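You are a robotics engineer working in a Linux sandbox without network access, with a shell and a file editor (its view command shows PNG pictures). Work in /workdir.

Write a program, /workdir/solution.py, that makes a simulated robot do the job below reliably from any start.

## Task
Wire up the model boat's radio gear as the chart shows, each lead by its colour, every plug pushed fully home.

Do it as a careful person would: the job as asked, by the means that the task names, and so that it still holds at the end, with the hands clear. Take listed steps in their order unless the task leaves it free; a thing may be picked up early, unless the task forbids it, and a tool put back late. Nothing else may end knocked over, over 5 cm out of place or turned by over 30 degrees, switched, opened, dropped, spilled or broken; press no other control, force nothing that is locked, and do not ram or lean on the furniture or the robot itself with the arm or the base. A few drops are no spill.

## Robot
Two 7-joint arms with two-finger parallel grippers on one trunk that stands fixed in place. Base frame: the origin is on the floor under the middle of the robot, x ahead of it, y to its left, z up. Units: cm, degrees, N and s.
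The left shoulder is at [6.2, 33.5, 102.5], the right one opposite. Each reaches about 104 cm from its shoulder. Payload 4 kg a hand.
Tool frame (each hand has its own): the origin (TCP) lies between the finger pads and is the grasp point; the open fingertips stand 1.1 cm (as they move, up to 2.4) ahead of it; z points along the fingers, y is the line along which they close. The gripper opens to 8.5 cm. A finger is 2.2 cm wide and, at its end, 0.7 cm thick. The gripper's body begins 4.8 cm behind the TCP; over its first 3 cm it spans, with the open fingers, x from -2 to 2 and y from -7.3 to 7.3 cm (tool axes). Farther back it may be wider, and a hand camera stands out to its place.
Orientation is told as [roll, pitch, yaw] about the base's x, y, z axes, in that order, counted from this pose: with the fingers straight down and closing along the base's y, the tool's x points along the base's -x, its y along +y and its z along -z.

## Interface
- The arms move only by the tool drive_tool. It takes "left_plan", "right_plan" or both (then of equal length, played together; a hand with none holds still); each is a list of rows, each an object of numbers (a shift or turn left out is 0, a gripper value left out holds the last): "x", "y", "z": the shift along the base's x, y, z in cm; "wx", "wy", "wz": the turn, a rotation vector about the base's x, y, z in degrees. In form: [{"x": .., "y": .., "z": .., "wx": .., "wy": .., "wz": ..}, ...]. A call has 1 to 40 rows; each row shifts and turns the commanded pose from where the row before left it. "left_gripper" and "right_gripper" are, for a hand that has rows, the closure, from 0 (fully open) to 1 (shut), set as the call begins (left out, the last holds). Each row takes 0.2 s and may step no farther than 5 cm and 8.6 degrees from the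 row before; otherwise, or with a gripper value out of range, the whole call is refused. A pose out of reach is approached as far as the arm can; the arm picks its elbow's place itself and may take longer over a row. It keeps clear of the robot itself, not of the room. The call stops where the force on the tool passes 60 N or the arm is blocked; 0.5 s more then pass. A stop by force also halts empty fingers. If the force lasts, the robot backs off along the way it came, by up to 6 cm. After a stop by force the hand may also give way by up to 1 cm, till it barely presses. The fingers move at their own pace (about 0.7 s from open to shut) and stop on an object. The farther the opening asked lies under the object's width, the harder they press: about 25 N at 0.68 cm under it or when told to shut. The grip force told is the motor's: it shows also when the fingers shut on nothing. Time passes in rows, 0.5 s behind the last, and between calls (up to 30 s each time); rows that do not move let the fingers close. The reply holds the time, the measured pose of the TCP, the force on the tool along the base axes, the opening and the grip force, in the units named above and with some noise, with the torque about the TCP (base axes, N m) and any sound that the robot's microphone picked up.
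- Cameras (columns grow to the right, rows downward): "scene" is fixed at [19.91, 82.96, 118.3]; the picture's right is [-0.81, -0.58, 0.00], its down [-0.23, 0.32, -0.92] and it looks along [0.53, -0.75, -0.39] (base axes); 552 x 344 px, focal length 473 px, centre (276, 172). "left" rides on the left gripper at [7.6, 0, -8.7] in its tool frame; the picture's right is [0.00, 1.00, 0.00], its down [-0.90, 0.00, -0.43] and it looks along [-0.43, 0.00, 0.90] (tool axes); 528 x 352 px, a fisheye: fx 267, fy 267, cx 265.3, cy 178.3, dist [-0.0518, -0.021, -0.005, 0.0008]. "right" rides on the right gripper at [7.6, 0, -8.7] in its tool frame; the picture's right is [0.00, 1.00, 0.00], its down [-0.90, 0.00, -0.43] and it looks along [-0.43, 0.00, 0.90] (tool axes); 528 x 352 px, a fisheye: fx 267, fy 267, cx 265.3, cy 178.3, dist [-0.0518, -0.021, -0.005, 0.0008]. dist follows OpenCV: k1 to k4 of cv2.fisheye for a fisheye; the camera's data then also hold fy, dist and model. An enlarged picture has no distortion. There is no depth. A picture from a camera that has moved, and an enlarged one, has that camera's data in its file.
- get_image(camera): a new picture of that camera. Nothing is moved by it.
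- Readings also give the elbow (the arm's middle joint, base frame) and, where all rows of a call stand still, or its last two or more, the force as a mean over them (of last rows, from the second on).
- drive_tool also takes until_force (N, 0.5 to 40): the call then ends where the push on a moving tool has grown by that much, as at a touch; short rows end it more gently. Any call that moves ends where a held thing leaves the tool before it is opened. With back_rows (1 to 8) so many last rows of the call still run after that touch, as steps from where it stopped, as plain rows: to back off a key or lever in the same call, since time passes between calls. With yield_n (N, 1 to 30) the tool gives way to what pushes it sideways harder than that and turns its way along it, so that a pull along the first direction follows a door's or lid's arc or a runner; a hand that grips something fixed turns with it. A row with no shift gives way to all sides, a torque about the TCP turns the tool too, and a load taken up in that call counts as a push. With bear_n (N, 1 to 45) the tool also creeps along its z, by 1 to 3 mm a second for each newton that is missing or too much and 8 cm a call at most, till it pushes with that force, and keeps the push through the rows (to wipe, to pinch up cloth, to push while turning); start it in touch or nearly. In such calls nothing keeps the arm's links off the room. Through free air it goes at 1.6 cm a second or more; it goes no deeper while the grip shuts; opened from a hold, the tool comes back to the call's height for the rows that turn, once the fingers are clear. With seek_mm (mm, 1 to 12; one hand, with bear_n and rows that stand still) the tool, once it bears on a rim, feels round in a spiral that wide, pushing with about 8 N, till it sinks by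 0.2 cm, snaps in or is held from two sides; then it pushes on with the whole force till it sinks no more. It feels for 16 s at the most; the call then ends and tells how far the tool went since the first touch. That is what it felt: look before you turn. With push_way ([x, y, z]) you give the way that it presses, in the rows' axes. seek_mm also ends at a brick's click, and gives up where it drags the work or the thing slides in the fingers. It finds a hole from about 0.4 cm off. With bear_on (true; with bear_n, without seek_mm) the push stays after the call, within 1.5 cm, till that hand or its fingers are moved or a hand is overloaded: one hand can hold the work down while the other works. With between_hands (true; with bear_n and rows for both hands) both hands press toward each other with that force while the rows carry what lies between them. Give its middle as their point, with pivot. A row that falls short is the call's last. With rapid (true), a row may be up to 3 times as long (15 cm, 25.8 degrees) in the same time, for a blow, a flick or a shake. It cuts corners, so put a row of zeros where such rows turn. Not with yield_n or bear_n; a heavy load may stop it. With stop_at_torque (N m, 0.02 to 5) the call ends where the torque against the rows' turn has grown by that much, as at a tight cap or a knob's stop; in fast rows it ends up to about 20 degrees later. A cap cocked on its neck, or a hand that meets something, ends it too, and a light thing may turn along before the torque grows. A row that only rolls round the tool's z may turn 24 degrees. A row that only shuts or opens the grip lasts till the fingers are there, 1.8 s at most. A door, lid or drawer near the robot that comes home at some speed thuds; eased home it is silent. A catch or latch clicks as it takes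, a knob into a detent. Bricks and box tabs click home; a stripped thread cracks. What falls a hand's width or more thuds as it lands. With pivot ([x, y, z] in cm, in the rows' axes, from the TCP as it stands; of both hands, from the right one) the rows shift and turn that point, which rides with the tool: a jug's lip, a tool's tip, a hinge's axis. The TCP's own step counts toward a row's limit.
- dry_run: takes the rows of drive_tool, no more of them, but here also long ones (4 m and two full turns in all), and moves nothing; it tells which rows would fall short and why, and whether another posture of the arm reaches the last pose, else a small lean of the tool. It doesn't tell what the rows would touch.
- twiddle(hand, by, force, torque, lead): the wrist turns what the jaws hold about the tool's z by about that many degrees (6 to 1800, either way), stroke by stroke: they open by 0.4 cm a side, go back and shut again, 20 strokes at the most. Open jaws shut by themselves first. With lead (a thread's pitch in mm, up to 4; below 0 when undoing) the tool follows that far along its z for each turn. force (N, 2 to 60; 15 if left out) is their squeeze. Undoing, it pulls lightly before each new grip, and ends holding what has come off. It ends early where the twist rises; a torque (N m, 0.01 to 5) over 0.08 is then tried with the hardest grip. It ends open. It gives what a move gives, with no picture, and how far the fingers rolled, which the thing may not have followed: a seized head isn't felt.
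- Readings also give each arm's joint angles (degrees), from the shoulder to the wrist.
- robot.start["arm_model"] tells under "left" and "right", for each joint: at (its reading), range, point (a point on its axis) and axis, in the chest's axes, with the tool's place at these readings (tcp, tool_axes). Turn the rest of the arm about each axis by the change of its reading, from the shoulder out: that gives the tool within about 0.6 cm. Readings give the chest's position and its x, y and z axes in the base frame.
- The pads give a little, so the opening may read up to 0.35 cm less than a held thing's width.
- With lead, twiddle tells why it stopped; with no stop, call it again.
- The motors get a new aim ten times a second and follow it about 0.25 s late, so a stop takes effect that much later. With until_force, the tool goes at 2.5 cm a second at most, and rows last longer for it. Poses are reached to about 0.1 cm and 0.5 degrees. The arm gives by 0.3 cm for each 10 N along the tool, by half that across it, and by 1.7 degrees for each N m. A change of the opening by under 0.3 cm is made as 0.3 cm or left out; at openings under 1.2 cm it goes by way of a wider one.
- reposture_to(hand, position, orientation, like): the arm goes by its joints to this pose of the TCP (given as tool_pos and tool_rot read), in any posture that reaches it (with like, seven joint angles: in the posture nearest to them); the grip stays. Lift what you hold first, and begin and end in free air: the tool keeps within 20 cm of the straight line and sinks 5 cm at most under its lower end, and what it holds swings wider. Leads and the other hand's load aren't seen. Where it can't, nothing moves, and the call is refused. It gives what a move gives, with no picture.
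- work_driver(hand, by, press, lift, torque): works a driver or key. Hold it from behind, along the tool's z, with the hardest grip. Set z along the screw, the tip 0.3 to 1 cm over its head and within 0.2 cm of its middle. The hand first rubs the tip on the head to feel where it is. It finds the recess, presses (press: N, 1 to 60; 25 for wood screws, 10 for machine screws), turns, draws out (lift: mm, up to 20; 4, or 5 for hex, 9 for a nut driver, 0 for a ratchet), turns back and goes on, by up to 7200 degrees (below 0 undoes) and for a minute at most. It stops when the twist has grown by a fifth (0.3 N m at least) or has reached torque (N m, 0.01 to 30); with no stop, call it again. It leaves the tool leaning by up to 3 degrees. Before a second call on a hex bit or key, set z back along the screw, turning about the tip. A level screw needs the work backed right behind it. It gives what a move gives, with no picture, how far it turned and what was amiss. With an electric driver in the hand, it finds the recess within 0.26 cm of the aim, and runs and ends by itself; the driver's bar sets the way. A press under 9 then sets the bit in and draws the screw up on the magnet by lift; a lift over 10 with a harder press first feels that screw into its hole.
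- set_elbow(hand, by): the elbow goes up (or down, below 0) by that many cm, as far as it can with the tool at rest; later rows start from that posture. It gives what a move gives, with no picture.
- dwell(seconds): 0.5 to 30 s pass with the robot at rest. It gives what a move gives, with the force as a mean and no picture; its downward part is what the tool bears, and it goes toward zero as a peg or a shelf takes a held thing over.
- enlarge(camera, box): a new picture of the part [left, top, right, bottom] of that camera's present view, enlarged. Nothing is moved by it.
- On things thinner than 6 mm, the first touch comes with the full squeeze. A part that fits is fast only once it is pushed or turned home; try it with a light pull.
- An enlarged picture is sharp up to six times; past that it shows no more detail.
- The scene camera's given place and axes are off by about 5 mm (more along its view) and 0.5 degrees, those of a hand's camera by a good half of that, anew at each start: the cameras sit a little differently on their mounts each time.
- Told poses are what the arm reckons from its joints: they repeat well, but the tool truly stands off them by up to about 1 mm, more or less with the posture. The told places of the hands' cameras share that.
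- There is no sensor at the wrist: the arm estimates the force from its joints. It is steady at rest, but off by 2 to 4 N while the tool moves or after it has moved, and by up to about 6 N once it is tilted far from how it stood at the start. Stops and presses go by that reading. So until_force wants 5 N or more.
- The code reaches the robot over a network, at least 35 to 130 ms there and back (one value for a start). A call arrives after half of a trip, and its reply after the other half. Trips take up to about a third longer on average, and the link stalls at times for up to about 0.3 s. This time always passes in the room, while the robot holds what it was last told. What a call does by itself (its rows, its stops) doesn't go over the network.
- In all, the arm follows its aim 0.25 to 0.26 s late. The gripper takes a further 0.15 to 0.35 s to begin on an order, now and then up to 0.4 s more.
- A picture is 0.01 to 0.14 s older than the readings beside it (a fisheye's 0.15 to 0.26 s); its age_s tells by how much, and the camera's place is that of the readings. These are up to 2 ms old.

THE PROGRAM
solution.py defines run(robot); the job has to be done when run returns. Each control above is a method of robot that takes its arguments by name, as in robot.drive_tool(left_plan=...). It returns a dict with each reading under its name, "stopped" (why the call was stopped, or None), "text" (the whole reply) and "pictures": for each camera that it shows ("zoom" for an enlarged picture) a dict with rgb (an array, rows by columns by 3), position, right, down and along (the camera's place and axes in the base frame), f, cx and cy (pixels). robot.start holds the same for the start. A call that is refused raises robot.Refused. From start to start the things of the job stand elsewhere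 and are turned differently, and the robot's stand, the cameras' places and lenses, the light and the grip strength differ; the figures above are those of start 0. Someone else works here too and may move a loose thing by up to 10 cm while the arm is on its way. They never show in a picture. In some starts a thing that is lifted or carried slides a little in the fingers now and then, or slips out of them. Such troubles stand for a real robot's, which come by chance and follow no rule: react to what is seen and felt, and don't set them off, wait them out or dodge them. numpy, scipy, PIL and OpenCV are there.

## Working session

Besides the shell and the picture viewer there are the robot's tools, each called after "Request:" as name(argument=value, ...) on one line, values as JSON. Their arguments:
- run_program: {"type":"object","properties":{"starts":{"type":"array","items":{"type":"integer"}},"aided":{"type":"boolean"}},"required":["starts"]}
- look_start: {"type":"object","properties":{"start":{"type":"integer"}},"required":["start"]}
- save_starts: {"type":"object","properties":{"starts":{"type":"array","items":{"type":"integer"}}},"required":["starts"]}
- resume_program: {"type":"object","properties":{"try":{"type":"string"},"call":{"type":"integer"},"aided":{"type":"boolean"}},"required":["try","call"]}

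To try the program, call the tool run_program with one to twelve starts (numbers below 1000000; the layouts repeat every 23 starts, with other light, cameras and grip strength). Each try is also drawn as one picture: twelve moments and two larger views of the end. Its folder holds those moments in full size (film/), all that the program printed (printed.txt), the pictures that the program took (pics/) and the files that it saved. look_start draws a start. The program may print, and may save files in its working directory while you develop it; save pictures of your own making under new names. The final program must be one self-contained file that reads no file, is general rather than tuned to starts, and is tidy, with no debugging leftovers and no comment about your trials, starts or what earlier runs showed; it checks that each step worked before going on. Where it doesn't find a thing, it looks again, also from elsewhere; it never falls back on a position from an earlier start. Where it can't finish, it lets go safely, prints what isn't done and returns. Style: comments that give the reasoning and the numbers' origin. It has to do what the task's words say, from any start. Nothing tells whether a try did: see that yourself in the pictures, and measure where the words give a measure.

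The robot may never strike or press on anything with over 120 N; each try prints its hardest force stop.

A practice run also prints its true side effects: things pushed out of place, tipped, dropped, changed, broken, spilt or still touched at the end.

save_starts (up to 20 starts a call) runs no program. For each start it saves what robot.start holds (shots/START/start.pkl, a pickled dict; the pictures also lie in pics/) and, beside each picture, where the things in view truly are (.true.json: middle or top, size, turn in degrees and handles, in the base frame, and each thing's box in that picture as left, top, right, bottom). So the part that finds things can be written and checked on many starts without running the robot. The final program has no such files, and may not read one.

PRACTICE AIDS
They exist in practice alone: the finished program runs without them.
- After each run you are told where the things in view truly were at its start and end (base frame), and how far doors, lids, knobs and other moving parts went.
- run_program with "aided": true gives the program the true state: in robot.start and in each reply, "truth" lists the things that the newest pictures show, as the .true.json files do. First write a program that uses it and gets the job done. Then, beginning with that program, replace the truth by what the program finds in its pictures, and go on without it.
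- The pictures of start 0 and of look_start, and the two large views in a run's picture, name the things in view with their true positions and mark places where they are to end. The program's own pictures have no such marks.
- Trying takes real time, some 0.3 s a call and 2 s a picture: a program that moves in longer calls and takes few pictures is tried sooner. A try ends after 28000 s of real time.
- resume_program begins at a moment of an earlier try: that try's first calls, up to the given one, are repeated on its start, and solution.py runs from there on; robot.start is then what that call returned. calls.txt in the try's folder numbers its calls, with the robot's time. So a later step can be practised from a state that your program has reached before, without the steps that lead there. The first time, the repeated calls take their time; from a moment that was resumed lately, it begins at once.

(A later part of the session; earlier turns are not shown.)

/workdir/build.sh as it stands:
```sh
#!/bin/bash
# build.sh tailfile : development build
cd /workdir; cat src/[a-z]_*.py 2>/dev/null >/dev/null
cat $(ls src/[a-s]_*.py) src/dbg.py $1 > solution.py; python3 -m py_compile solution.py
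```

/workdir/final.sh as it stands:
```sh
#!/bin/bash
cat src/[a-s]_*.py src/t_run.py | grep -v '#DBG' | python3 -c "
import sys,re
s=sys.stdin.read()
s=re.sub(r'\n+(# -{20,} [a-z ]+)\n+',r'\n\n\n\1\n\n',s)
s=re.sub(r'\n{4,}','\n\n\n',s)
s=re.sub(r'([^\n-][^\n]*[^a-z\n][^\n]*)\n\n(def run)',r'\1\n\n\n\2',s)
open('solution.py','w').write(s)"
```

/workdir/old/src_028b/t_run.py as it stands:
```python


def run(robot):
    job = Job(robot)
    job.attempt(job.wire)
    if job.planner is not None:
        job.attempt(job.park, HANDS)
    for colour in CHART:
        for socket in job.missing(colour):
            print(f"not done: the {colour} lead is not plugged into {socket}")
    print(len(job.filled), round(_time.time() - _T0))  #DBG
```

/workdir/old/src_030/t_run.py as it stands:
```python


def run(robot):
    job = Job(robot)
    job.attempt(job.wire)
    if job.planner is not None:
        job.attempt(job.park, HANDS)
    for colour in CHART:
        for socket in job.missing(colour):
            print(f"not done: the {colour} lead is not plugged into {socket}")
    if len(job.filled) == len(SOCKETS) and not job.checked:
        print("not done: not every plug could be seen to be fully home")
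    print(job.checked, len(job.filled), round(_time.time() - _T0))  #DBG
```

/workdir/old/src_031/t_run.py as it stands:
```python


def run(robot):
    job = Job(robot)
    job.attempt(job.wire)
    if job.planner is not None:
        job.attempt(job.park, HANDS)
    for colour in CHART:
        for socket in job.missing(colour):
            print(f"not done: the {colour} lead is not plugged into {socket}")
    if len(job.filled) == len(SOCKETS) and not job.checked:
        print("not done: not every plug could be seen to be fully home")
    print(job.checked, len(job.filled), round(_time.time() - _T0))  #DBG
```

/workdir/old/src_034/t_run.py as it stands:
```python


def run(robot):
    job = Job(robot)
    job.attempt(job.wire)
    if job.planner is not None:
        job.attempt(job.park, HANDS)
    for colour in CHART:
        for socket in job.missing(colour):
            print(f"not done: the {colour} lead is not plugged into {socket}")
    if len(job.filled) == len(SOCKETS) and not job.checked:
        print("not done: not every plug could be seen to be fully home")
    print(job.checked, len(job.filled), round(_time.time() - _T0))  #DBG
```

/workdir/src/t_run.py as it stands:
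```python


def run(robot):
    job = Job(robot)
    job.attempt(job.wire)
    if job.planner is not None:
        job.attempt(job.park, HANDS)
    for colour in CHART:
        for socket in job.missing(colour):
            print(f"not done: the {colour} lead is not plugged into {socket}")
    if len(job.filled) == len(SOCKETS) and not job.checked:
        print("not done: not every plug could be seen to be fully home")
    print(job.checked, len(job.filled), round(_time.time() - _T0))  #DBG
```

```bash
cd /workdir && python3 - <<'E'
s=open('src/t_run.py').read()
s=s.replace('def run(robot):\n','''class Bright:
    def __init__(self, robot): self.robot = robot
    def __getattr__(self, name):
        f = getattr(self.robot, name)
        if name not in ("get_image", "enlarge"): return f
        def g(**kw):
            r = f(**kw)
            if kw["camera"] == "right":
                for p in r["pictures"].values(): p["rgb"] = np.clip(np.asarray(p["rgb"]) * 1.9, 0, 255).astype(np.uint8)
            return r
        return g


def run(robot):
    global PATIENCE
    PATIENCE = 2600
    robot = Bright(robot)
''')
open('v/t_daz.py','w').write(s)
E
./build.sh v/t_daz.py
```

```text
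(no output)
```

Request:
run_program(starts=[100,101,103,109], aided=false)

```text
start 100: the program ran to its end; ended at 1583 s after 871 calls; force stops 0; side effects: none; picture: runs/038_start100/film.png
truly, at the start (base frame, cm): red lead middle [84.4, 28.0, 74.3]; red plug middle [76.7, 28.2, 74.6], turned -86.0 degrees; red plug middle [77.1, 22.8, 74.6], turned -85.0 degrees; orange lead middle [84.9, 30.8, 74.3]; orange plug middle [79.0, 38.0, 74.6], turned -123.0 degrees; orange plug middle [75.9, 33.3, 74.7], turned -123.0 degrees; blue lead middle [85.2, 13.8, 74.2]; blue plug middle [78.6, 17.5, 74.6], turned -119.0 degrees; blue plug middle [75.9, 12.6, 74.6], turned -119.0 degrees; yellow lead middle [91.4, -4.8, 78.2]; yellow plug middle [84.8, 0.1, 74.6], turned -101.0 degrees; yellow plug middle [83.8, -5.3, 74.6], turned -101.0 degrees; green lead middle [84.1, -20.3, 74.2]; green plug middle [74.6, -20.6, 74.6], turned -72.0 degrees; green plug middle [76.3, -25.9, 74.6], turned -72.0 degrees; white lead middle [84.4, -5.4, 74.2]
truly, at the end (base frame, cm): red lead middle [63.0, 39.6, 81.5]; red plug middle [60.9, 32.7, 79.2], turned -112.0 degrees; red plug middle [60.8, 40.2, 79.5], turned -58.0 degrees; orange lead middle [64.8, 27.1, 82.5]; orange plug middle [60.8, 22.2, 79.1], turned 145.0 degrees; orange plug middle [60.8, 28.4, 79.1], turned -81.0 degrees; blue lead middle [63.0, 9.2, 82.6]; blue plug middle [60.8, 6.0, 79.5], turned -144.0 degrees; blue plug middle [60.8, 17.8, 79.1], turned -105.0 degrees; yellow lead middle [64.2, 6.0, 82.2]; yellow plug middle [60.8, -1.4, 78.7], turned -155.0 degrees; yellow plug middle [60.8, 13.4, 78.9], turned -15.0 degrees; green lead middle [63.8, -10.0, 80.3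]; green plug middle [60.8, -17.6, 79.3], turned -79.0 degrees; green plug middle [60.8, -5.8, 78.7], turned -23.0 degrees; white lead middle [64.3, -17.4, 82.6]
True 12 1100

start 101: the program ran to its end; ended at 1653 s after 883 calls; force stops 0; side effects: none; picture: runs/038_start101/film.png
truly, at the start (base frame, cm): red lead middle [83.9, 14.0, 74.2]; red plug middle [74.9, 16.6, 74.6], turned -89.0 degrees; red plug middle [75.0, 11.0, 74.6], turned -89.0 degrees; orange lead middle [82.6, 27.9, 74.2]; orange plug middle [74.3, 32.1, 74.6], turned -99.0 degrees; orange plug middle [73.4, 26.7, 74.6], turned -100.0 degrees; blue lead middle [81.1, 0.7, 74.2]; blue plug middle [73.2, 5.8, 74.6], turned -106.0 degrees; blue plug middle [71.7, 0.4, 74.6], turned -106.0 degrees; yellow lead middle [81.4, -24.1, 74.2]; yellow plug middle [73.1, -19.5, 74.6], turned -102.0 degrees; yellow plug middle [71.9, -24.9, 74.6], turned -102.0 degrees; green lead middle [85.9, -41.4, 74.2]; green plug middle [79.1, -34.6, 74.6], turned -118.0 degrees; green plug middle [76.5, -39.5, 74.6], turned -118.0 degrees; white lead middle [83.0, -15.2, 74.2]
truly, at the end (base frame, cm): red lead middle [59.9, 30.4, 80.7]; red plug middle [60.8, 22.8, 79.1], turned -80.0 degrees; red plug middle [60.9, 30.2, 79.5], turned -15.0 degrees; orange lead middle [63.5, 11.7, 83.2]; orange plug middle [60.8, 12.2, 79.1], turned -154.0 degrees; orange plug middle [60.8, 18.4, 79.1], turned -98.0 degrees; blue lead middle [65.9, 2.4, 81.9]; blue plug middle [60.8, 7.8, 79.1], turned -93.0 degrees; blue plug middle [60.8, -4.0, 79.5], turned -58.0 degrees; yellow lead middle [57.1, -2.0, 81.5]; yellow plug middle [60.8, 3.4, 78.9], turned 169.0 degrees; yellow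 plug middle [60.8, -11.4, 78.7], turned -80.0 degrees; green lead middle [57.6, -19.7, 80.7]; green plug middle [60.8, -15.8, 78.7], turned 153.0 degrees; green plug middle [60.8, -27.6, 79.3], turned -97.0 degrees; white lead middle [65.4, -27.5, 81.2]
setback: the fingers did not close on the cord
True 12 1173

start 103: the program ran to its end; ended at 2341 s after 1320 calls; force stops 0; side effects: none; picture: runs/038_start103/film.png
truly, at the start (base frame, cm): red lead middle [87.8, 6.4, 75.7]; red plug middle [80.9, 12.6, 74.6], turned -108.0 degrees; red plug middle [79.2, 7.3, 74.6], turned -108.0 degrees; orange lead middle [76.7, 35.9, 74.2]; orange plug middle [67.7, 33.3, 74.6], turned -57.0 degrees; orange plug middle [70.8, 28.7, 74.6], turned -57.0 degrees; blue lead middle [81.7, 12.6, 74.2]; blue plug middle [72.8, 15.7, 74.6], turned -93.0 degrees; blue plug middle [72.6, 10.2, 74.6], turned -93.0 degrees; yellow lead middle [85.7, -31.1, 74.2]; yellow plug middle [76.7, -27.5, 74.6], turned -96.0 degrees; yellow plug middle [76.6, -33.1, 74.6], turned -94.0 degrees; green lead middle [83.6, -42.5, 74.2]; green plug middle [75.5, -37.5, 74.6], turned -105.0 degrees; green plug middle [74.1, -42.9, 74.6], turned -105.0 degrees; white lead middle [84.9, -17.2, 74.2]
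truly, at the end (base frame, cm): red lead middle [65.0, 21.8, 81.6]; red plug middle [60.8, 17.8, 79.1], turned -84.0 degrees; red plug middle [60.8, 25.2, 79.5], turned -11.0 degrees; orange lead middle [64.4, 8.5, 80.2]; orange plug middle [60.8, 13.4, 79.1], turned -99.0 degrees; orange plug middle [60.8, 7.2, 79.1], turned 16.0 degrees; blue lead middle [59.7, -6.6, 80.6]; blue plug middle [60.8, -9.0, 79.5], turned -163.0 degrees; blue plug middle [60.7, 2.7, 79.2], turned -105.0 degrees; yellow lead middle [65.3, -9.3, 81.2]; yellow plug middle [60.8, -1.6, 78.9], turned -68.0 degrees; yellow plug middle [60.8, -16.4, 78.7], turned 24.0 degrees; green lead middle [65.0, -27.5, 82.1]; green plug middle [60.8, -32.6, 79.3], turned -118.0 degrees; green plug middle [60.8, -20.8, 78.7], turned -103.0 degrees; white lead middle [64.2, -32.7, 84.1]
setback: another cord is caught with the yellow plug
setback: the fingers did not close on a plug in RECEIVER SPEED
setback: another cord is caught with the yellow plug
True 12 1437

start 109: the program ran to its end; ended at 1409 s after 780 calls; force stops 0; side effects: none; picture: runs/038_start109/film.png
truly, at the start (base frame, cm): red lead middle [83.1, 32.8, 74.4]; red plug middle [73.8, 32.9, 74.6], turned -73.0 degrees; red plug middle [75.3, 27.6, 74.6], turned -74.0 degrees; orange lead middle [80.2, 38.5, 74.2]; orange plug middle [72.7, 44.1, 74.6], turned -110.0 degrees; orange plug middle [70.9, 38.9, 74.6], turned -110.0 degrees; blue lead middle [81.7, 14.0, 74.2]; blue plug middle [73.5, 18.4, 74.6], turned -101.0 degrees; blue plug middle [72.4, 12.9, 74.6], turned -101.0 degrees; yellow lead middle [87.5, -7.9, 74.2]; yellow plug middle [79.7, -4.6, 74.6], turned -97.0 degrees; yellow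 plug middle [79.0, -10.1, 74.6], turned -97.0 degrees; green lead middle [86.5, -18.8, 74.2]; green plug middle [76.9, -19.6, 74.6], turned -69.0 degrees; green plug middle [78.9, -24.7, 74.6], turned -69.0 degrees; white lead middle [80.7, 1.9, 74.2]
truly, at the end (base frame, cm): red lead middle [65.5, 41.3, 81.1]; red plug middle [60.8, 45.2, 79.5], turned -87.0 degrees; red plug middle [60.8, 37.8, 79.1], turned -61.0 degrees; orange lead middle [58.2, 26.6, 82.5]; orange plug middle [60.8, 33.4, 79.1], turned -63.0 degrees; orange plug middle [60.7, 27.2, 79.2], turned 25.0 degrees; blue lead middle [65.9, 17.9, 83.0]; blue plug middle [60.8, 22.8, 79.1], turned -76.0 degrees; blue plug middle [60.8, 11.0, 79.5], turned -50.0 degrees; yellow lead middle [57.9, 13.9, 81.0]; yellow plug middle [60.8, 18.4, 78.9], turned 133.0 degrees; yellow plug middle [60.8, 3.6, 78.7], turned -77.0 degrees; green lead middle [57.7, -4.9, 80.2]; green plug middle [60.8, -0.8, 78.7], turned 160.0 degrees; green plug middle [60.8, -12.6, 79.3], turned -90.0 degrees; white lead middle [64.1, -14.4, 81.0]
True 12 1037
```

```bash
cd /workdir && ./final.sh; python3 lint.py; wc -l solution.py; tail -30 solution.py; grep -n "dbg\|open(\|imwrite\|t_daz" solution.py | head
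```

```text
unused global _
unused global run
1911 lines; over 130: 4 over 140: 0 132
1910 solution.py


def straight_push(pose):
    """The way to drive an upright plug so that it is pushed straight down.

    Under the load the hand swings up about the wrist and the arm, which carries the fingers forward.
    """
    return -UP - 0.7 * np.tan(np.radians(90 - pose[2])) * heading(pose[1])


def settle(plug, board, error):
    """A plug seen too high by `error`.  If it then seems to lie on what is under it, it does so exactly."""
    height = plug.at[2] - error
    tilt = np.radians(abs(plug.pitch) if abs(plug.pitch) > 5 else 0.0)
    length = BARREL_HALF + PIN_LENGTH[plug.colour in POWER_LEADS]
    rest = board.floor(plug.at + 0.5 * UP) + max(BARREL_RADIUS * np.cos(tilt) + BARREL_HALF * np.sin(tilt), length * np.sin(tilt))
    pose = [*plug.at[:2], rest if height < rest + 0.25 else height, plug.yaw, plug.pitch if tilt else 0.0]
    return Plug(plug.colour, pose, plug.score)


def run(robot):
    job = Job(robot)
    job.attempt(job.wire)
    if job.planner is not None:
        job.attempt(job.park, HANDS)
    for colour in CHART:
        for socket in job.missing(colour):
            print(f"not done: the {colour} lead is not plugged into {socket}")
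    if len(job.filled) == len(SOCKETS) and not job.checked:
        print("not done: not every plug could be seen to be fully home")
```

Request:
run_program(starts=[112,113,114,115,116,117,118,119,120,121,122,123])

```text
start 112: the program ran to its end; ended at 1336 s after 709 calls; force stops 0; side effects: none; picture: runs/039_start112/film.png
truly, at the start (base frame, cm): red lead middle [84.6, 21.0, 74.2]; red plug middle [75.6, 23.4, 74.6], turned -88.0 degrees; red plug middle [75.7, 17.9, 74.6], turned -88.0 degrees; orange lead middle [88.7, 35.9, 74.2]; orange plug middle [79.3, 35.5, 74.6], turned -70.0 degrees; orange plug middle [81.2, 30.3, 74.6], turned -70.0 degrees; blue lead middle [80.9, 8.1, 74.2]; blue plug middle [71.6, 9.2, 74.6], turned -80.0 degrees; blue plug middle [72.6, 3.8, 74.6], turned -80.0 degrees; yellow lead middle [80.9, -10.2, 74.2]; yellow plug middle [72.0, -13.5, 74.6], turned -53.0 degrees; yellow plug middle [75.3, -18.0, 74.6], turned -53.0 degrees; green lead middle [86.4, -31.8, 74.2]; green plug middle [76.8, -31.7, 74.6], turned -74.0 degrees; green plug middle [78.4, -37.0, 74.6], turned -74.0 degrees; white lead middle [86.7, -3.9, 74.8]
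truly, at the end (base frame, cm): red lead middle [64.0, 34.4, 81.6]; red plug middle [60.8, 27.8, 79.1], turned -71.0 degrees; red plug middle [60.8, 35.2, 79.5], turned -55.0 degrees; orange lead middle [57.8, 16.9, 82.1]; orange plug middle [60.8, 23.4, 79.1], turned -71.0 degrees; orange plug middle [60.8, 17.2, 79.1], turned 40.0 degrees; blue lead middle [65.0, 7.2, 79.7]; blue plug middle [60.9, 12.8, 79.2], turned -96.0 degrees; blue plug middle [60.8, 1.0, 79.5], turned -57.0 degrees; yellow lead middle [63.6, 3.5, 81.0]; yellow plug middle [60.8, -6.4, 78.7], turned -68.0 degrees; yellow plug middle [60.8, 8.4, 78.9], turned -16.0 degrees; green lead middle [64.0, -14.8, 80.4]; green plug middle [60.8, -22.6, 79.3], turned -84.0 degrees; green plug middle [60.8, -10.8, 78.7], turned -27.0 degrees; white lead middle [65.0, -22.7, 83.0]

start 113: the program ran to its end; ended at 1238 s after 690 calls; force stops 0; side effects: none; picture: runs/039_start113/film.png
truly, at the start (base frame, cm): red lead middle [81.5, 32.7, 74.2]; red plug middle [72.2, 32.3, 74.6], turned -70.0 degrees; red plug middle [74.0, 27.0, 74.6], turned -71.0 degrees; orange lead middle [85.4, 38.9, 74.3]; orange plug middle [77.3, 43.6, 74.6], turned -103.0 degrees; orange plug middle [76.1, 38.2, 74.7], turned -104.0 degrees; blue lead middle [81.6, 20.0, 74.2]; blue plug middle [72.3, 20.8, 74.6], turned -78.0 degrees; blue plug middle [73.4, 15.4, 74.6], turned -78.0 degrees; yellow lead middle [86.5, -15.6, 74.2]; yellow plug middle [78.6, -10.3, 74.6], turned -108.0 degrees; yellow plug middle [76.9, -15.5, 74.6], turned -106.0 degrees; green lead middle [87.4, -22.6, 74.4]; green plug middle [77.8, -22.6, 74.6], turned -74.0 degrees; green plug middle [79.4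, -27.9, 74.6], turned -73.0 degrees; white lead middle [83.9, 8.7, 74.2]
truly, at the end (base frame, cm): red lead middle [64.4, 39.0, 81.6]; red plug middle [60.8, 32.8, 79.1], turned -108.0 degrees; red plug middle [60.9, 40.2, 79.5], turned -47.0 degrees; orange lead middle [63.8, 22.0, 81.9]; orange plug middle [60.8, 28.4, 79.1], turned -84.0 degrees; blue lead middle [65.8, 12.9, 83.0]; blue plug middle [60.8, 17.8, 79.1], turned -102.0 degrees; blue plug middle [60.8, 6.0, 79.5], turned -54.0 degrees; yellow lead middle [57.5, 9.3, 80.8]; yellow plug middle [60.8, 13.4, 78.9], turned 143.0 degrees; yellow plug middle [60.8, -1.4, 78.7], turned -84.0 degrees; green lead middle [63.7, -10.8, 79.8]; green plug middle [60.8, -17.6, 79.3], turned -76.0 degrees; green plug middle [60.8, -5.8, 78.7], turned -13.0 degrees; white lead middle [57.4, -20.6, 81.4]; white plug middle [60.8, -10.2, 78.7], turned -116.0 degrees

start 114: the program ran to its end; ended at 1357 s after 779 calls; force stops 0; side effects: none; picture: runs/039_start114/film.png
truly, at the start (base frame, cm): red lead middle [81.9, 15.9, 74.3]; red plug middle [76.1, 23.2, 74.7], turned -124.0 degrees; red plug middle [72.9, 18.7, 74.7], turned -125.0 degrees; orange lead middle [87.0, 32.6, 74.2]; orange plug middle [80.1, 39.0, 74.6], turned -116.0 degrees; orange plug middle [77.7, 34.0, 74.6], turned -116.0 degrees; blue lead middle [82.5, 11.9, 74.3]; blue plug middle [73.4, 9.1, 74.6], turned -57.0 degrees; blue plug middle [76.7, 4.6, 74.6], turned -57.0 degrees; yellow lead middle [88.8, -18.0, 75.6]; yellow plug middle [81.8, -11.4, 74.6], turned -108.0 degrees; yellow plug middle [80.0, -16.7, 74.6], turned -109.0 degrees; green lead middle [84.2, -33.9, 74.2]; green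 plug middle [76.6, -28.1, 74.6], turned -111.0 degrees; green plug middle [74.7, -33.3, 74.6], turned -111.0 degrees; white lead middle [82.4, -10.6, 74.2]
truly, at the end (base frame, cm): red lead middle [62.7, 35.1, 81.7]; red plug middle [60.8, 27.8, 79.1], turned -112.0 degrees; red plug middle [60.8, 35.2, 79.5], turned -52.0 degrees; orange lead middle [63.9, 19.1, 80.1]; orange plug middle [60.8, 23.4, 79.1], turned 133.0 degrees; orange plug middle [60.8, 17.2, 79.1], turned 144.0 degrees; blue lead middle [66.2, 7.0, 82.0]; blue plug middle [60.8, 12.8, 79.1], turned -96.0 degrees; blue plug middle [60.8, 1.0, 79.5], turned -71.0 degrees; yellow lead middle [57.2, 3.4, 82.0]; yellow plug middle [60.8, -6.4, 78.7], turned 97.0 degrees; yellow plug middle [60.8, 8.4, 78.9], turned -56.0 degrees; green lead middle [61.2, -17.1, 87.3]; green plug middle [60.8, -22.6, 79.3], turned 128.0 degrees; green plug middle [60.8, -10.8, 78.7], turned -85.0 degrees; white lead middle [65.0, -22.7, 82.5]
setback: the orange plug does not go into FUSE OUT

start 115: the program ran to its end; ended at 1223 s after 699 calls; force stops 0; side effects: none; picture: runs/039_start115/film.png
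truly, at the start (base frame, cm): red lead middle [84.5, 35.9, 74.2]; red plug middle [75.3, 37.2, 74.6], turned -81.0 degrees; red plug middle [76.2, 31.7, 74.6], turned -81.0 degrees; orange lead middle [81.6, 45.1, 74.2]; orange plug middle [72.5, 47.4, 74.6], turned -87.0 degrees; orange plug middle [72.8, 41.8, 74.6], turned -87.0 degrees; blue lead middle [85.1, 23.4, 74.2]; blue plug middle [76.0, 26.9, 74.6], turned -75.0 degrees; blue plug middle [77.4, 21.6, 74.6], turned -75.0 degrees; yellow lead middle [87.5, -5.6, 74.2]; yellow plug middle [79.5, -2.0, 74.6], turned -63.0 degrees; yellow plug middle [82.0, -6.9, 74.6], turned -63.0 degrees; green lead middle [82.8, -16.4, 74.2]; green plug middle [73.2, -16.1, 74.6], turned -75.0 degrees; green plug middle [74.7, -21.4, 74.6], turned -75.0 degrees; white lead middle [84.9, 12.0, 74.2]
truly, at the end (base frame, cm): red lead middle [66.2, 42.1, 82.8]; red plug middle [60.8, 45.2, 79.5], turned -89.0 degrees; red plug middle [60.8, 37.8, 79.1], turned -63.0 degrees; orange lead middle [64.1, 27.2, 82.1]; orange plug middle [60.8, 27.2, 79.1], turned -131.0 degrees; orange plug middle [60.8, 33.4, 79.1], turned -111.0 degrees; blue lead middle [64.4, 14.3, 80.8]; blue plug middle [60.8, 22.8, 79.1], turned -133.0 degrees; blue plug middle [60.8, 11.0, 79.5], turned -112.0 degrees; yellow lead middle [60.2, 14.1, 81.0]; yellow plug middle [60.8, 3.6, 78.7], turned -69.0 degrees; yellow plug middle [60.8, 18.4, 78.9], turned 116.0 degrees; green lead middle [64.1, -5.4, 80.6]; green plug middle [60.8, -12.6, 79.3], turned -71.0 degrees; green plug middle [60.8, -0.8, 78.7], turned -11.0 degrees; white lead middle [61.6, -15.7, 80.6]

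start 116: the program ran to its end; ended at 1498 s after 809 calls; force stops 0; side effects: none; picture: runs/039_start116/film.png
truly, at the start (base frame, cm): red lead middle [86.1, 18.4, 74.2]; red plug middle [79.5, 20.8, 74.6], turned -118.0 degrees; red plug middle [76.9, 15.9, 74.6], turned -118.0 degrees; orange lead middle [82.5, 40.0, 74.2]; orange plug middle [73.3, 38.0, 74.6], turned -61.0 degrees; orange plug middle [76.0, 33.2, 74.6], turned -61.0 degrees; blue lead middle [81.5, 7.2, 74.2]; blue plug middle [73.0, 11.1, 74.6], turned -98.0 degrees; blue plug middle [72.2, 5.7, 74.6], turned -98.0 degrees; yellow lead middle [88.0, -17.6, 74.2]; yellow plug middle [82.0, -13.2, 74.6], turned -115.0 degrees; yellow plug middle [79.6, -18.2, 74.6], turned -115.0 degrees; green lead middle [81.4, -29.1, 74.2]; green plug middle [72.3, -32.0, 74.6], turned -55.0 degrees; green plug middle [75.4, -36.6, 74.6], turned -55.0 degrees; white lead middle [86.9, -2.9, 74.2]
truly, at the end (base frame, cm): red lead middle [63.1, 33.4, 81.3]; red plug middle [60.8, 35.2, 79.5], turned 91.0 degrees; red plug middle [60.8, 27.8, 79.1], turned -85.0 degrees; orange lead middle [57.5, 17.3, 82.3]; orange plug middle [60.8, 23.4, 79.1], turned -69.0 degrees; orange plug middle [60.8, 17.2, 79.1], turned 4.0 degrees; blue lead middle [65.0, 5.8, 80.8]; blue plug middle [60.8, 12.8, 79.1], turned -108.0 degrees; blue plug middle [60.8, 1.0, 79.5], turned 30.0 degrees; yellow lead middle [57.6, 2.9, 81.5]; yellow plug middle [60.8, 8.4, 78.9], turned 118.0 degrees; yellow plug middle [60.8, -6.4, 78.7], turned -88.0 degrees; green lead middle [63.9, -14.8, 80.4]; green plug middle [60.8, -22.6, 79.3], turned -92.0 degrees; green plug middle [60.8, -10.8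, 78.7], turned -19.0 degrees; white lead middle [65.1, -22.6, 82.9]

start 117: the program ran to its end; ended at 1706 s after 912 calls; force stops 0; side effects: none; picture: runs/039_start117/film.png
truly, at the start (base frame, cm): red lead middle [86.1, 14.7, 74.2]; red plug middle [76.9, 13.1, 74.6], turned -63.0 degrees; red plug middle [79.4, 8.2, 74.6], turned -63.0 degrees; orange lead middle [81.0, 22.2, 74.2]; orange plug middle [72.1, 25.3, 74.6], turned -92.0 degrees; orange plug middle [72.0, 19.7, 74.6], turned -92.0 degrees; blue lead middle [80.4, -6.0, 74.2]; blue plug middle [73.2, 0.0, 74.6], turned -113.0 degrees; blue plug middle [71.0, -5.2, 74.6], turned -113.0 degrees; yellow lead middle [91.3, -31.7, 75.3]; yellow plug middle [85.4, -23.9, 74.6], turned -118.0 degrees; yellow plug middle [82.9, -28.7, 74.6], turned -118.0 degrees; green lead middle [81.5, -34.7, 74.2]; green plug middle [72.7, -31.0, 74.6], turned -96.0 degrees; green plug middle [72.2, -36.6, 74.6], turned -96.0 degrees; white lead middle [84.8, -10.0, 74.3]
truly, at the end (base frame, cm): red lead middle [63.2, 25.1, 81.5]; red plug middle [60.8, 17.8, 79.1], turned -89.0 degrees; red plug middle [60.8, 25.2, 79.5], turned -33.0 degrees; orange lead middle [63.4, 6.6, 83.3]; orange plug middle [60.8, 7.2, 79.1], turned -159.0 degrees; orange plug middle [60.8, 13.4, 79.1], turned -93.0 degrees; blue lead middle [65.9, -2.6, 81.8]; blue plug middle [60.8, 2.8, 79.1], turned -95.0 degrees; blue plug middle [60.8, -9.0, 79.5], turned -64.0 degrees; yellow lead middle [64.3, -8.1, 82.2]; yellow plug middle [60.8, -1.6, 78.9], turned -118.0 degrees; yellow plug middle [60.8, -16.4, 78.7], turned -95.0 degrees; green lead middle [64.1, -25.9, 80.8]; green plug middle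 [60.8, -32.6, 79.3], turned -59.0 degrees; green plug middle [60.8, -20.8, 78.7], turned -44.0 degrees; white lead middle [65.3, -34.1, 82.9]
setback: something is in the fingers' way
setback: something is in the fingers' way
setback: the white plug does not go into RECEIVER LIGHT
setback: something is in the fingers' way

start 118: the program ran to its end; ended at 1321 s after 736 calls; force stops 0; side effects: none; picture: runs/039_start118/film.png
truly, at the start (base frame, cm): red lead middle [87.3, 19.4, 74.3]; red plug middle [79.0, 20.9, 74.6], turned -81.0 degrees; red plug middle [79.8, 15.4, 74.6], turned -81.0 degrees; orange lead middle [86.4, 29.2, 74.2]; orange plug middle [80.8, 36.7, 74.6], turned -126.0 degrees; orange plug middle [77.6, 32.2, 74.6], turned -126.0 degrees; blue lead middle [82.3, 5.8, 74.2]; blue plug middle [74.5, 11.0, 74.6], turned -106.0 degrees; blue plug middle [72.9, 5.6, 74.6], turned -106.0 degrees; yellow lead middle [82.2, -12.4, 74.2]; yellow plug middle [72.7, -13.9, 74.6], turned -64.0 degrees; yellow plug middle [75.2, -18.9, 74.6], turned -64.0 degrees; green lead middle [81.4, -25.1, 74.2]; green plug middle [72.0, -23.5, 74.6], turned -83.0 degrees; green plug middle [72.7, -29.0, 74.6], turned -83.0 degrees; white lead middle [81.3, -2.8, 74.2]
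truly, at the end (base frame, cm): red lead middle [62.7, 34.4, 83.1]; red plug middle [60.8, 27.8, 79.1], turned -72.0 degrees; red plug middle [60.8, 35.2, 79.5], turned -72.0 degrees; orange lead middle [63.4, 16.7, 81.7]; orange plug middle [60.9, 17.2, 79.1], turned -139.0 degrees; orange plug middle [60.8, 23.4, 79.1], turned -87.0 degrees; blue lead middle [66.0, 7.6, 82.1]; blue plug middle [60.8, 12.8, 79.1], turned -112.0 degrees; blue plug middle [60.8, 1.0, 79.5], turned -59.0 degrees; yellow lead middle [61.9, 3.3, 81.7]; yellow plug middle [60.8, -6.4, 78.7], turned -67.0 degrees; yellow plug middle [60.8, 8.4, 78.9], turned -13.0 degrees; green lead middle [64.0, -14.8, 80.5]; green plug middle [60.8, -22.6, 79.3], turned -83.0 degrees; green plug middle [60.8, -10.8, 78.7], turned -21.0 degrees; white lead middle [65.0, -23.0, 83.0]

start 119: the program ran to its end; ended at 1746 s after 933 calls; force stops 0; side effects: none; picture: runs/039_start119/film.png
truly, at the start (base frame, cm): red lead middle [86.4, 25.2, 74.2]; red plug middle [78.3, 25.3, 74.6], turned -86.0 degrees; red plug middle [78.7, 19.8, 74.6], turned -86.0 degrees; orange lead middle [81.0, 35.9, 74.2]; orange plug middle [74.7, 42.8, 74.6], turned -120.0 degrees; orange plug middle [71.9, 37.9, 74.6], turned -120.0 degrees; blue lead middle [86.3, 13.5, 74.2]; blue plug middle [78.3, 16.0, 74.6], turned -97.0 degrees; blue plug middle [77.7, 10.6, 74.6], turned -97.0 degrees; yellow lead middle [80.7, -15.2, 74.2]; yellow plug middle [72.5, -10.3, 74.6], turned -104.0 degrees; yellow plug middle [71.1, -15.6, 74.6], turned -105.0 degrees; green lead middle [90.6, -21.5, 74.2]; green plug middle [81.1, -22.5, 74.6], turned -67.0 degrees; green plug middle [83.3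, -27.6, 74.6], turned -67.0 degrees; white lead middle [81.1, -0.2, 74.2]
truly, at the end (base frame, cm): red lead middle [62.6, 40.4, 81.8]; red plug middle [60.8, 32.8, 79.1], turned -65.0 degrees; red plug middle [60.8, 40.2, 79.5], turned -47.0 degrees; orange lead middle [64.5, 22.9, 82.2]; orange plug middle [60.8, 22.2, 79.1], turned -128.0 degrees; orange plug middle [60.8, 28.4, 79.1], turned -75.0 degrees; blue lead middle [65.2, 14.1, 82.0]; blue plug middle [60.8, 17.8, 79.1], turned -84.0 degrees; blue plug middle [60.8, 6.0, 79.5], turned -52.0 degrees; yellow lead middle [65.0, 6.9, 81.6]; yellow plug middle [60.8, 13.4, 78.9], turned 177.0 degrees; yellow plug middle [60.8, -1.4, 78.7], turned -86.0 degrees; green lead middle [65.7, -12.1, 81.0]; green plug middle [60.8, -5.8, 78.7], turned -122.0 degrees; green plug middle [60.8, -17.6, 79.3], turned -95.0 degrees; white lead middle [65.6, -18.0, 83.6]
setback: the fingers did not close on a plug in CONTROLLER SIGNAL

start 120: the program ran to its end; ended at 1140 s after 656 calls; force stops 0; side effects: none; picture: runs/039_start120/film.png
truly, at the start (base frame, cm): red lead middle [82.4, 23.7, 74.2]; red plug middle [73.1, 22.6, 74.6], turned -66.0 degrees; red plug middle [75.3, 17.5, 74.6], turned -66.0 degrees; orange lead middle [84.4, 29.1, 74.4]; orange plug middle [76.4, 34.0, 74.6], turned -104.0 degrees; orange plug middle [75.1, 28.6, 74.6], turned -104.0 degrees; blue lead middle [84.1, 7.6, 74.2]; blue plug middle [74.7, 6.7, 74.6], turned -67.0 degrees; blue plug middle [76.9, 1.6, 74.6], turned -67.0 degrees; yellow lead middle [90.3, -21.7, 74.2]; yellow plug middle [86.5, -17.2, 74.6], turned -98.0 degrees; yellow plug middle [85.8, -22.7, 74.6], turned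 -98.0 degrees; green lead middle [82.7, -42.8, 74.2]; green plug middle [76.0, -36.0, 74.6], turned -118.0 degrees; green plug middle [73.3, -40.9, 74.6], turned -118.0 degrees; white lead middle [85.7, -10.4, 74.2]
truly, at the end (base frame, cm): red lead middle [66.0, 28.3, 83.0]; red plug middle [60.8, 30.2, 79.5], turned -68.0 degrees; red plug middle [60.9, 22.8, 79.1], turned -22.0 degrees; orange lead middle [62.8, 11.3, 81.7]; orange plug middle [60.8, 12.2, 79.1], turned -156.0 degrees; orange plug middle [60.8, 18.4, 79.1], turned -94.0 degrees; blue lead middle [64.7, -0.3, 81.0]; blue plug middle [60.8, 7.8, 79.1], turned -100.0 degrees; blue plug middle [60.8, -4.0, 79.5], turned 79.0 degrees; yellow lead middle [62.9, -2.4, 82.1]; yellow plug middle [60.8, 3.4, 78.9], turned -92.0 degrees; yellow plug middle [60.8, -11.4, 78.7], turned -91.0 degrees; green lead middle [56.8, -22.2, 81.4]; green plug middle [60.8, -27.6, 79.3], turned 88.0 degrees; green plug middle [60.8, -15.8, 78.7], turned -90.0 degrees; white lead middle [63.8, -27.2, 84.6]

start 121: the program ran to its end; ended at 1399 s after 785 calls; force stops 0; side effects: none; picture: runs/039_start121/film.png
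truly, at the start (base frame, cm): red lead middle [82.6, 17.3, 74.4]; red plug middle [73.3, 16.1, 74.6], turned -66.0 degrees; red plug middle [75.6, 11.0, 74.6], turned -65.0 degrees; orange lead middle [80.4, 24.5, 74.2]; orange plug middle [73.6, 30.9, 74.6], turned -116.0 degrees; orange plug middle [71.2, 25.9, 74.6], turned -116.0 degrees; blue lead middle [86.5, -1.8, 74.2]; blue plug middle [77.9, -0.6, 74.6], turned -81.0 degrees; blue plug middle [78.8, -6.1, 74.6], turned -81.0 degrees; yellow lead middle [91.4, -15.0, 77.5]; yellow plug middle [83.5, -15.8, 74.6], turned -72.0 degrees; yellow plug middle [85.2, -21.1, 74.6], turned -72.0 degrees; green lead middle [84.9, -31.2, 74.2]; green plug middle [75.8, -28.1, 74.6], turned -92.0 degrees; green plug middle [75.7, -33.7, 74.6], turned -92.0 degrees; white lead middle [80.5, -18.7, 74.2]
truly, at the end (base frame, cm): red lead middle [66.0, 22.6, 83.4]; red plug middle [60.8, 25.2, 79.5], turned -71.0 degrees; red plug middle [60.8, 17.8, 79.1], turned -29.0 degrees; orange lead middle [62.6, 6.2, 81.7]; orange plug middle [60.8, 7.2, 79.1], turned -156.0 degrees; orange plug middle [60.8, 13.4, 79.1], turned -102.0 degrees; blue lead middle [64.2, -3.0, 80.9]; blue plug middle [60.8, -9.0, 79.5], turned -66.0 degrees; blue plug middle [60.8, 2.8, 79.1], turned -115.0 degrees; yellow lead middle [63.0, -7.2, 80.6]; yellow plug middle [60.8, -16.4, 78.7], turned -113.0 degrees; yellow plug middle [60.8, -1.6, 78.9], turned 9.0 degrees; green lead middle [64.7, -24.8, 80.8]; green plug middle [60.8, -20.8, 78.7], turned -81.0 degrees; green plug middle [60.8, -32.6, 79.3], turned -24.0 degrees; white lead middle [64.5, -34.0, 81.2]

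start 122: the program ran to its end; ended at 3295 s after 1798 calls; force stops 0; side effects: none; picture: runs/039_start122/film.png
truly, at the start (base frame, cm): red lead middle [86.1, 31.3, 74.2]; red plug middle [77.7, 31.0, 74.6], turned -56.0 degrees; red plug middle [80.8, 26.5, 74.6], turned -56.0 degrees; orange lead middle [82.6, 44.2, 74.2]; orange plug middle [73.3, 43.1, 74.6], turned -66.0 degrees; orange plug middle [75.5, 38.0, 74.6], turned -66.0 degrees; blue lead middle [85.4, 17.7, 74.2]; blue plug middle [77.9, 19.4, 74.6], turned -102.0 degrees; blue plug middle [76.8, 14.0, 74.6], turned -102.0 degrees; yellow lead middle [80.3, -15.0, 74.2]; yellow plug middle [73.7, -8.1, 74.6], turned -119.0 degrees; yellow plug middle [71.0, -13.0, 74.6], turned -119.0 degrees; green lead middle [79.9, -29.6, 74.2]; green plug middle [74.3, -21.8, 74.6], turned -128.0 degrees; green plug middle [71.0, -26.2, 74.6], turned -128.0 degrees; white lead middle [87.0, 3.9, 74.2]
truly, at the end (base frame, cm): red lead middle [61.5, 43.6, 84.8]; red plug middle [60.8, 37.8, 79.1], turned -98.0 degrees; red plug middle [60.8, 45.2, 79.5], turned 150.0 degrees; orange lead middle [64.1, 30.6, 80.2]; orange plug middle [60.8, 27.2, 79.1], turned -71.0 degrees; orange plug middle [60.8, 33.4, 79.1], turned 31.0 degrees; blue lead middle [64.7, 19.7, 81.9]; blue plug middle [60.8, 22.8, 79.1], turned -80.0 degrees; blue plug middle [60.8, 11.0, 79.5], turned -57.0 degrees; yellow lead middle [64.2, 12.2, 81.3]; yellow plug middle [60.8, 3.6, 78.7], turned -68.0 degrees; yellow plug middle [60.8, 18.4, 78.9], turned -36.0 degrees; green lead middle [66.0, -7.2, 82.7]; green plug middle [60.8, -0.8, 78.7], turned -115.0 degrees; green plug middle [60.8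, -12.6, 79.3], turned -79.0 degrees; white lead middle [69.4, -19.3, 76.5]
 cannot be reached
setback: the white plug cannot be reached
setback: the white plug cannot be reached
setback: the white plug cannot be reached
setback: the fingers did not close on the cord
setback: the white plug cannot be reached
setback: the white plug cannot be reached
setback: the white plug cannot be reached
setback: the white plug cannot be reached
setback: the white plug cannot be reached
setback: the white plug cannot be reached
setback: the white plug cannot be reached
setback: the fingers did not close on the cord
setback: the white plug cannot be reached
setback: the white plug cannot be reached
setback: the white plug cannot be reached
setback: the white plug cannot be reached
setback: the white plug cannot be reached
setback: the white plug cannot be reached
setback: the white plug cannot be reached
setback: the white plug cannot be reached
setback: the right hand did not get there (stopped in row 4 (right hand): the held thing left the tool; the commanded pose is now the measured one)
setback: the white plug cannot be reached
setback: the white plug cannot be reached
setback: the white plug cannot be reached
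setback: the white plug cannot be reached
setback: the white plug cannot be reached
setback: the white plug cannot be reached
setback: the fingers did not close on the cord
setback: the fingers did not close on the cord
setback: the white plug cannot be reached
setback: the white plug cannot be reached
setback: the white plug cannot be reached
setback: the fingers did not close on the cord
setback: the white plug cannot be reached
setback: the white plug cannot be reached
setback: the white plug cannot be reached
setback: the white plug cannot be reached
setback: the white plug cannot be reached
setback: the white plug cannot be reached
setback: the white plug cannot be reached
setback: the white plug cannot be reached
setback: the white plug cannot be reached
setback: the white plug cannot be reached
setback: the white plug cannot be reached
setback: the white plug cannot be reached
setback: the white plug cannot be reached
setback: the white plug cannot be reached
setback: the white plug cannot be reached
setback: the white plug cannot be reached
setback: the fingers did not close on the cord
setback: the white plug cannot be reached
setback: the white plug cannot be reached
setback: the white plug cannot be reached
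not done: the white lead is not plugged into RECEIVER LIGHT
not done: the white lead is not plugged into MAST LIGHT IN

start 123: the program ran to its end; ended at 1673 s after 884 calls; force stops 0; side effects: none; picture: runs/039_start123/film.png
truly, at the start (base frame, cm): red lead middle [84.4, 28.0, 74.3]; red plug middle [76.7, 28.2, 74.6], turned -86.0 degrees; red plug middle [77.1, 22.8, 74.6], turned -85.0 degrees; orange lead middle [84.9, 30.8, 74.3]; orange plug middle [79.0, 38.0, 74.6], turned -123.0 degrees; orange plug middle [75.9, 33.3, 74.7], turned -123.0 degrees; blue lead middle [85.2, 13.8, 74.2]; blue plug middle [78.6, 17.5, 74.6], turned -119.0 degrees; blue plug middle [75.9, 12.6, 74.6], turned -119.0 degrees; yellow lead middle [91.4, -4.8, 78.2]; yellow plug middle [84.8, 0.1, 74.6], turned -101.0 degrees; yellow plug middle [83.8, -5.3, 74.6], turned -101.0 degrees; green lead middle [84.1, -20.3, 74.2]; green plug middle [74.6, -20.6, 74.6], turned -72.0 degrees; green plug middle [76.3, -25.9, 74.6], turned -72.0 degrees; white lead middle [84.4, -5.4, 74.2]
truly, at the end (base frame, cm): red lead middle [59.8, 40.0, 80.7]; red plug middle [60.8, 32.8, 79.1], turned -65.0 degrees; red plug middle [60.8, 40.2, 79.5], turned -50.0 degrees; orange lead middle [64.9, 26.5, 81.8]; orange plug middle [60.8, 22.2, 79.1], turned 154.0 degrees; orange plug middle [60.8, 28.4, 79.1], turned -85.0 degrees; blue lead middle [65.0, 12.2, 84.9]; blue plug middle [60.8, 6.0, 79.5], turned 117.0 degrees; blue plug middle [60.8, 17.8, 79.1], turned -104.0 degrees; yellow lead middle [63.4, 7.9, 80.3]; yellow plug middle [60.8, 13.4, 78.9], turned 176.0 degrees; yellow plug middle [60.8, -1.4, 78.7], turned -43.0 degrees; green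 lead middle [64.1, -10.0, 80.4]; green plug middle [60.8, -17.6, 79.3], turned -75.0 degrees; green plug middle [60.8, -5.8, 78.7], turned -18.0 degrees; white lead middle [65.5, -19.2, 82.6]
```

```bash
cd /workdir && python3 v/ends.py 039 112,113,114,115,116,117,118,119,120,121,123 white 200 6; head -30 runs/039_start122/printed.txt; ls runs/039_start122; ls runs/039_start122/pics | wc -l
```

```text
start112 +0.00 +0.00 +0.00 +0.00 +0.09 +0.03 +0.03 -0.01 -0.04 +0.04 -0.01 +0.01
start113 +0.06 +0.00 +0.00 -0.03 +0.00 +0.00 -0.03 +0.00 +0.00 +0.03 -0.06 -0.03
start114 +0.00 +0.00 +0.00 +0.03 +0.06 +0.00 +0.03 -0.03 -0.03 +0.00 +0.00 +0.00
start115 -0.03 +0.00 +0.00 +0.00 +0.06 +0.00 +0.06 +0.06 +0.00 -0.03 +0.00 -0.03
start116 +0.00 +0.06 -0.03 +0.00 +0.00 +0.03 -0.03 +0.00 +0.00 +0.03 -0.06 +0.00
start117 +0.00 +0.00 +0.00 -0.03 +0.03 -0.09 -0.06 +0.03 +0.00 +0.00 -0.03 +0.03
start118 -0.04 -0.01 -0.01 +0.04 +0.01 +0.01 +0.04 +0.00 -0.03 +0.03 +0.00 +0.00
start119 -0.00 -0.00 +0.03 -0.00 +0.03 +0.03 -0.00 +0.01 -0.01 +0.01 -0.01 -0.01
start120 +0.03 +0.03 +0.00 +0.00 +0.00 +0.06 -0.06 +0.00 +0.03 +0.06 +0.00 +0.00
start121 +0.09 +0.06 +0.00 +0.00 +0.00 +0.00 +0.00 -0.03 -0.03 +0.00 -0.03 +0.00
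start123 +0.01 +0.04 -0.01 -0.01 +0.04 -0.01 +0.01 +0.00 -0.06 +0.00 -0.06 +0.00
setback: the white plug does not go into RECEIVER LIGHT
setback: the white plug slipped out
setback: the fingers did not close on the cord
setback: the white plug slipped out
setback: the white plug cannot be reached
setback: the white plug cannot be reached
setback: the white plug cannot be reached
setback: the white plug cannot be reached
setback: the white plug cannot be reached
setback: the white plug cannot be reached
setback: the white plug cannot be reached
setback: the fingers did not close on the cord
setback: the white plug cannot be reached
setback: the white plug cannot be reached
setback: the white plug cannot be reached
setback: the white plug cannot be reached
setback: the white plug cannot be reached
setback: the white plug cannot be reached
setback: the white plug cannot be reached
setback: the fingers did not close on the cord
setback: the white plug cannot be reached
setback: the white plug cannot be reached
setback: the white plug cannot be reached
setback: the white plug cannot be reached
setback: the white plug cannot be reached
setback: the white plug cannot be reached
setback: the white plug cannot be reached
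setback: the white plug cannot be reached
setback: the right hand did not get there (stopped in row 4 (right hand): the held thing left the tool; the commanded pose is now the measured one)
setback: the white plug cannot be reached
calls.txt
film
film.png
pics
printed.txt
solution.py
1272
```

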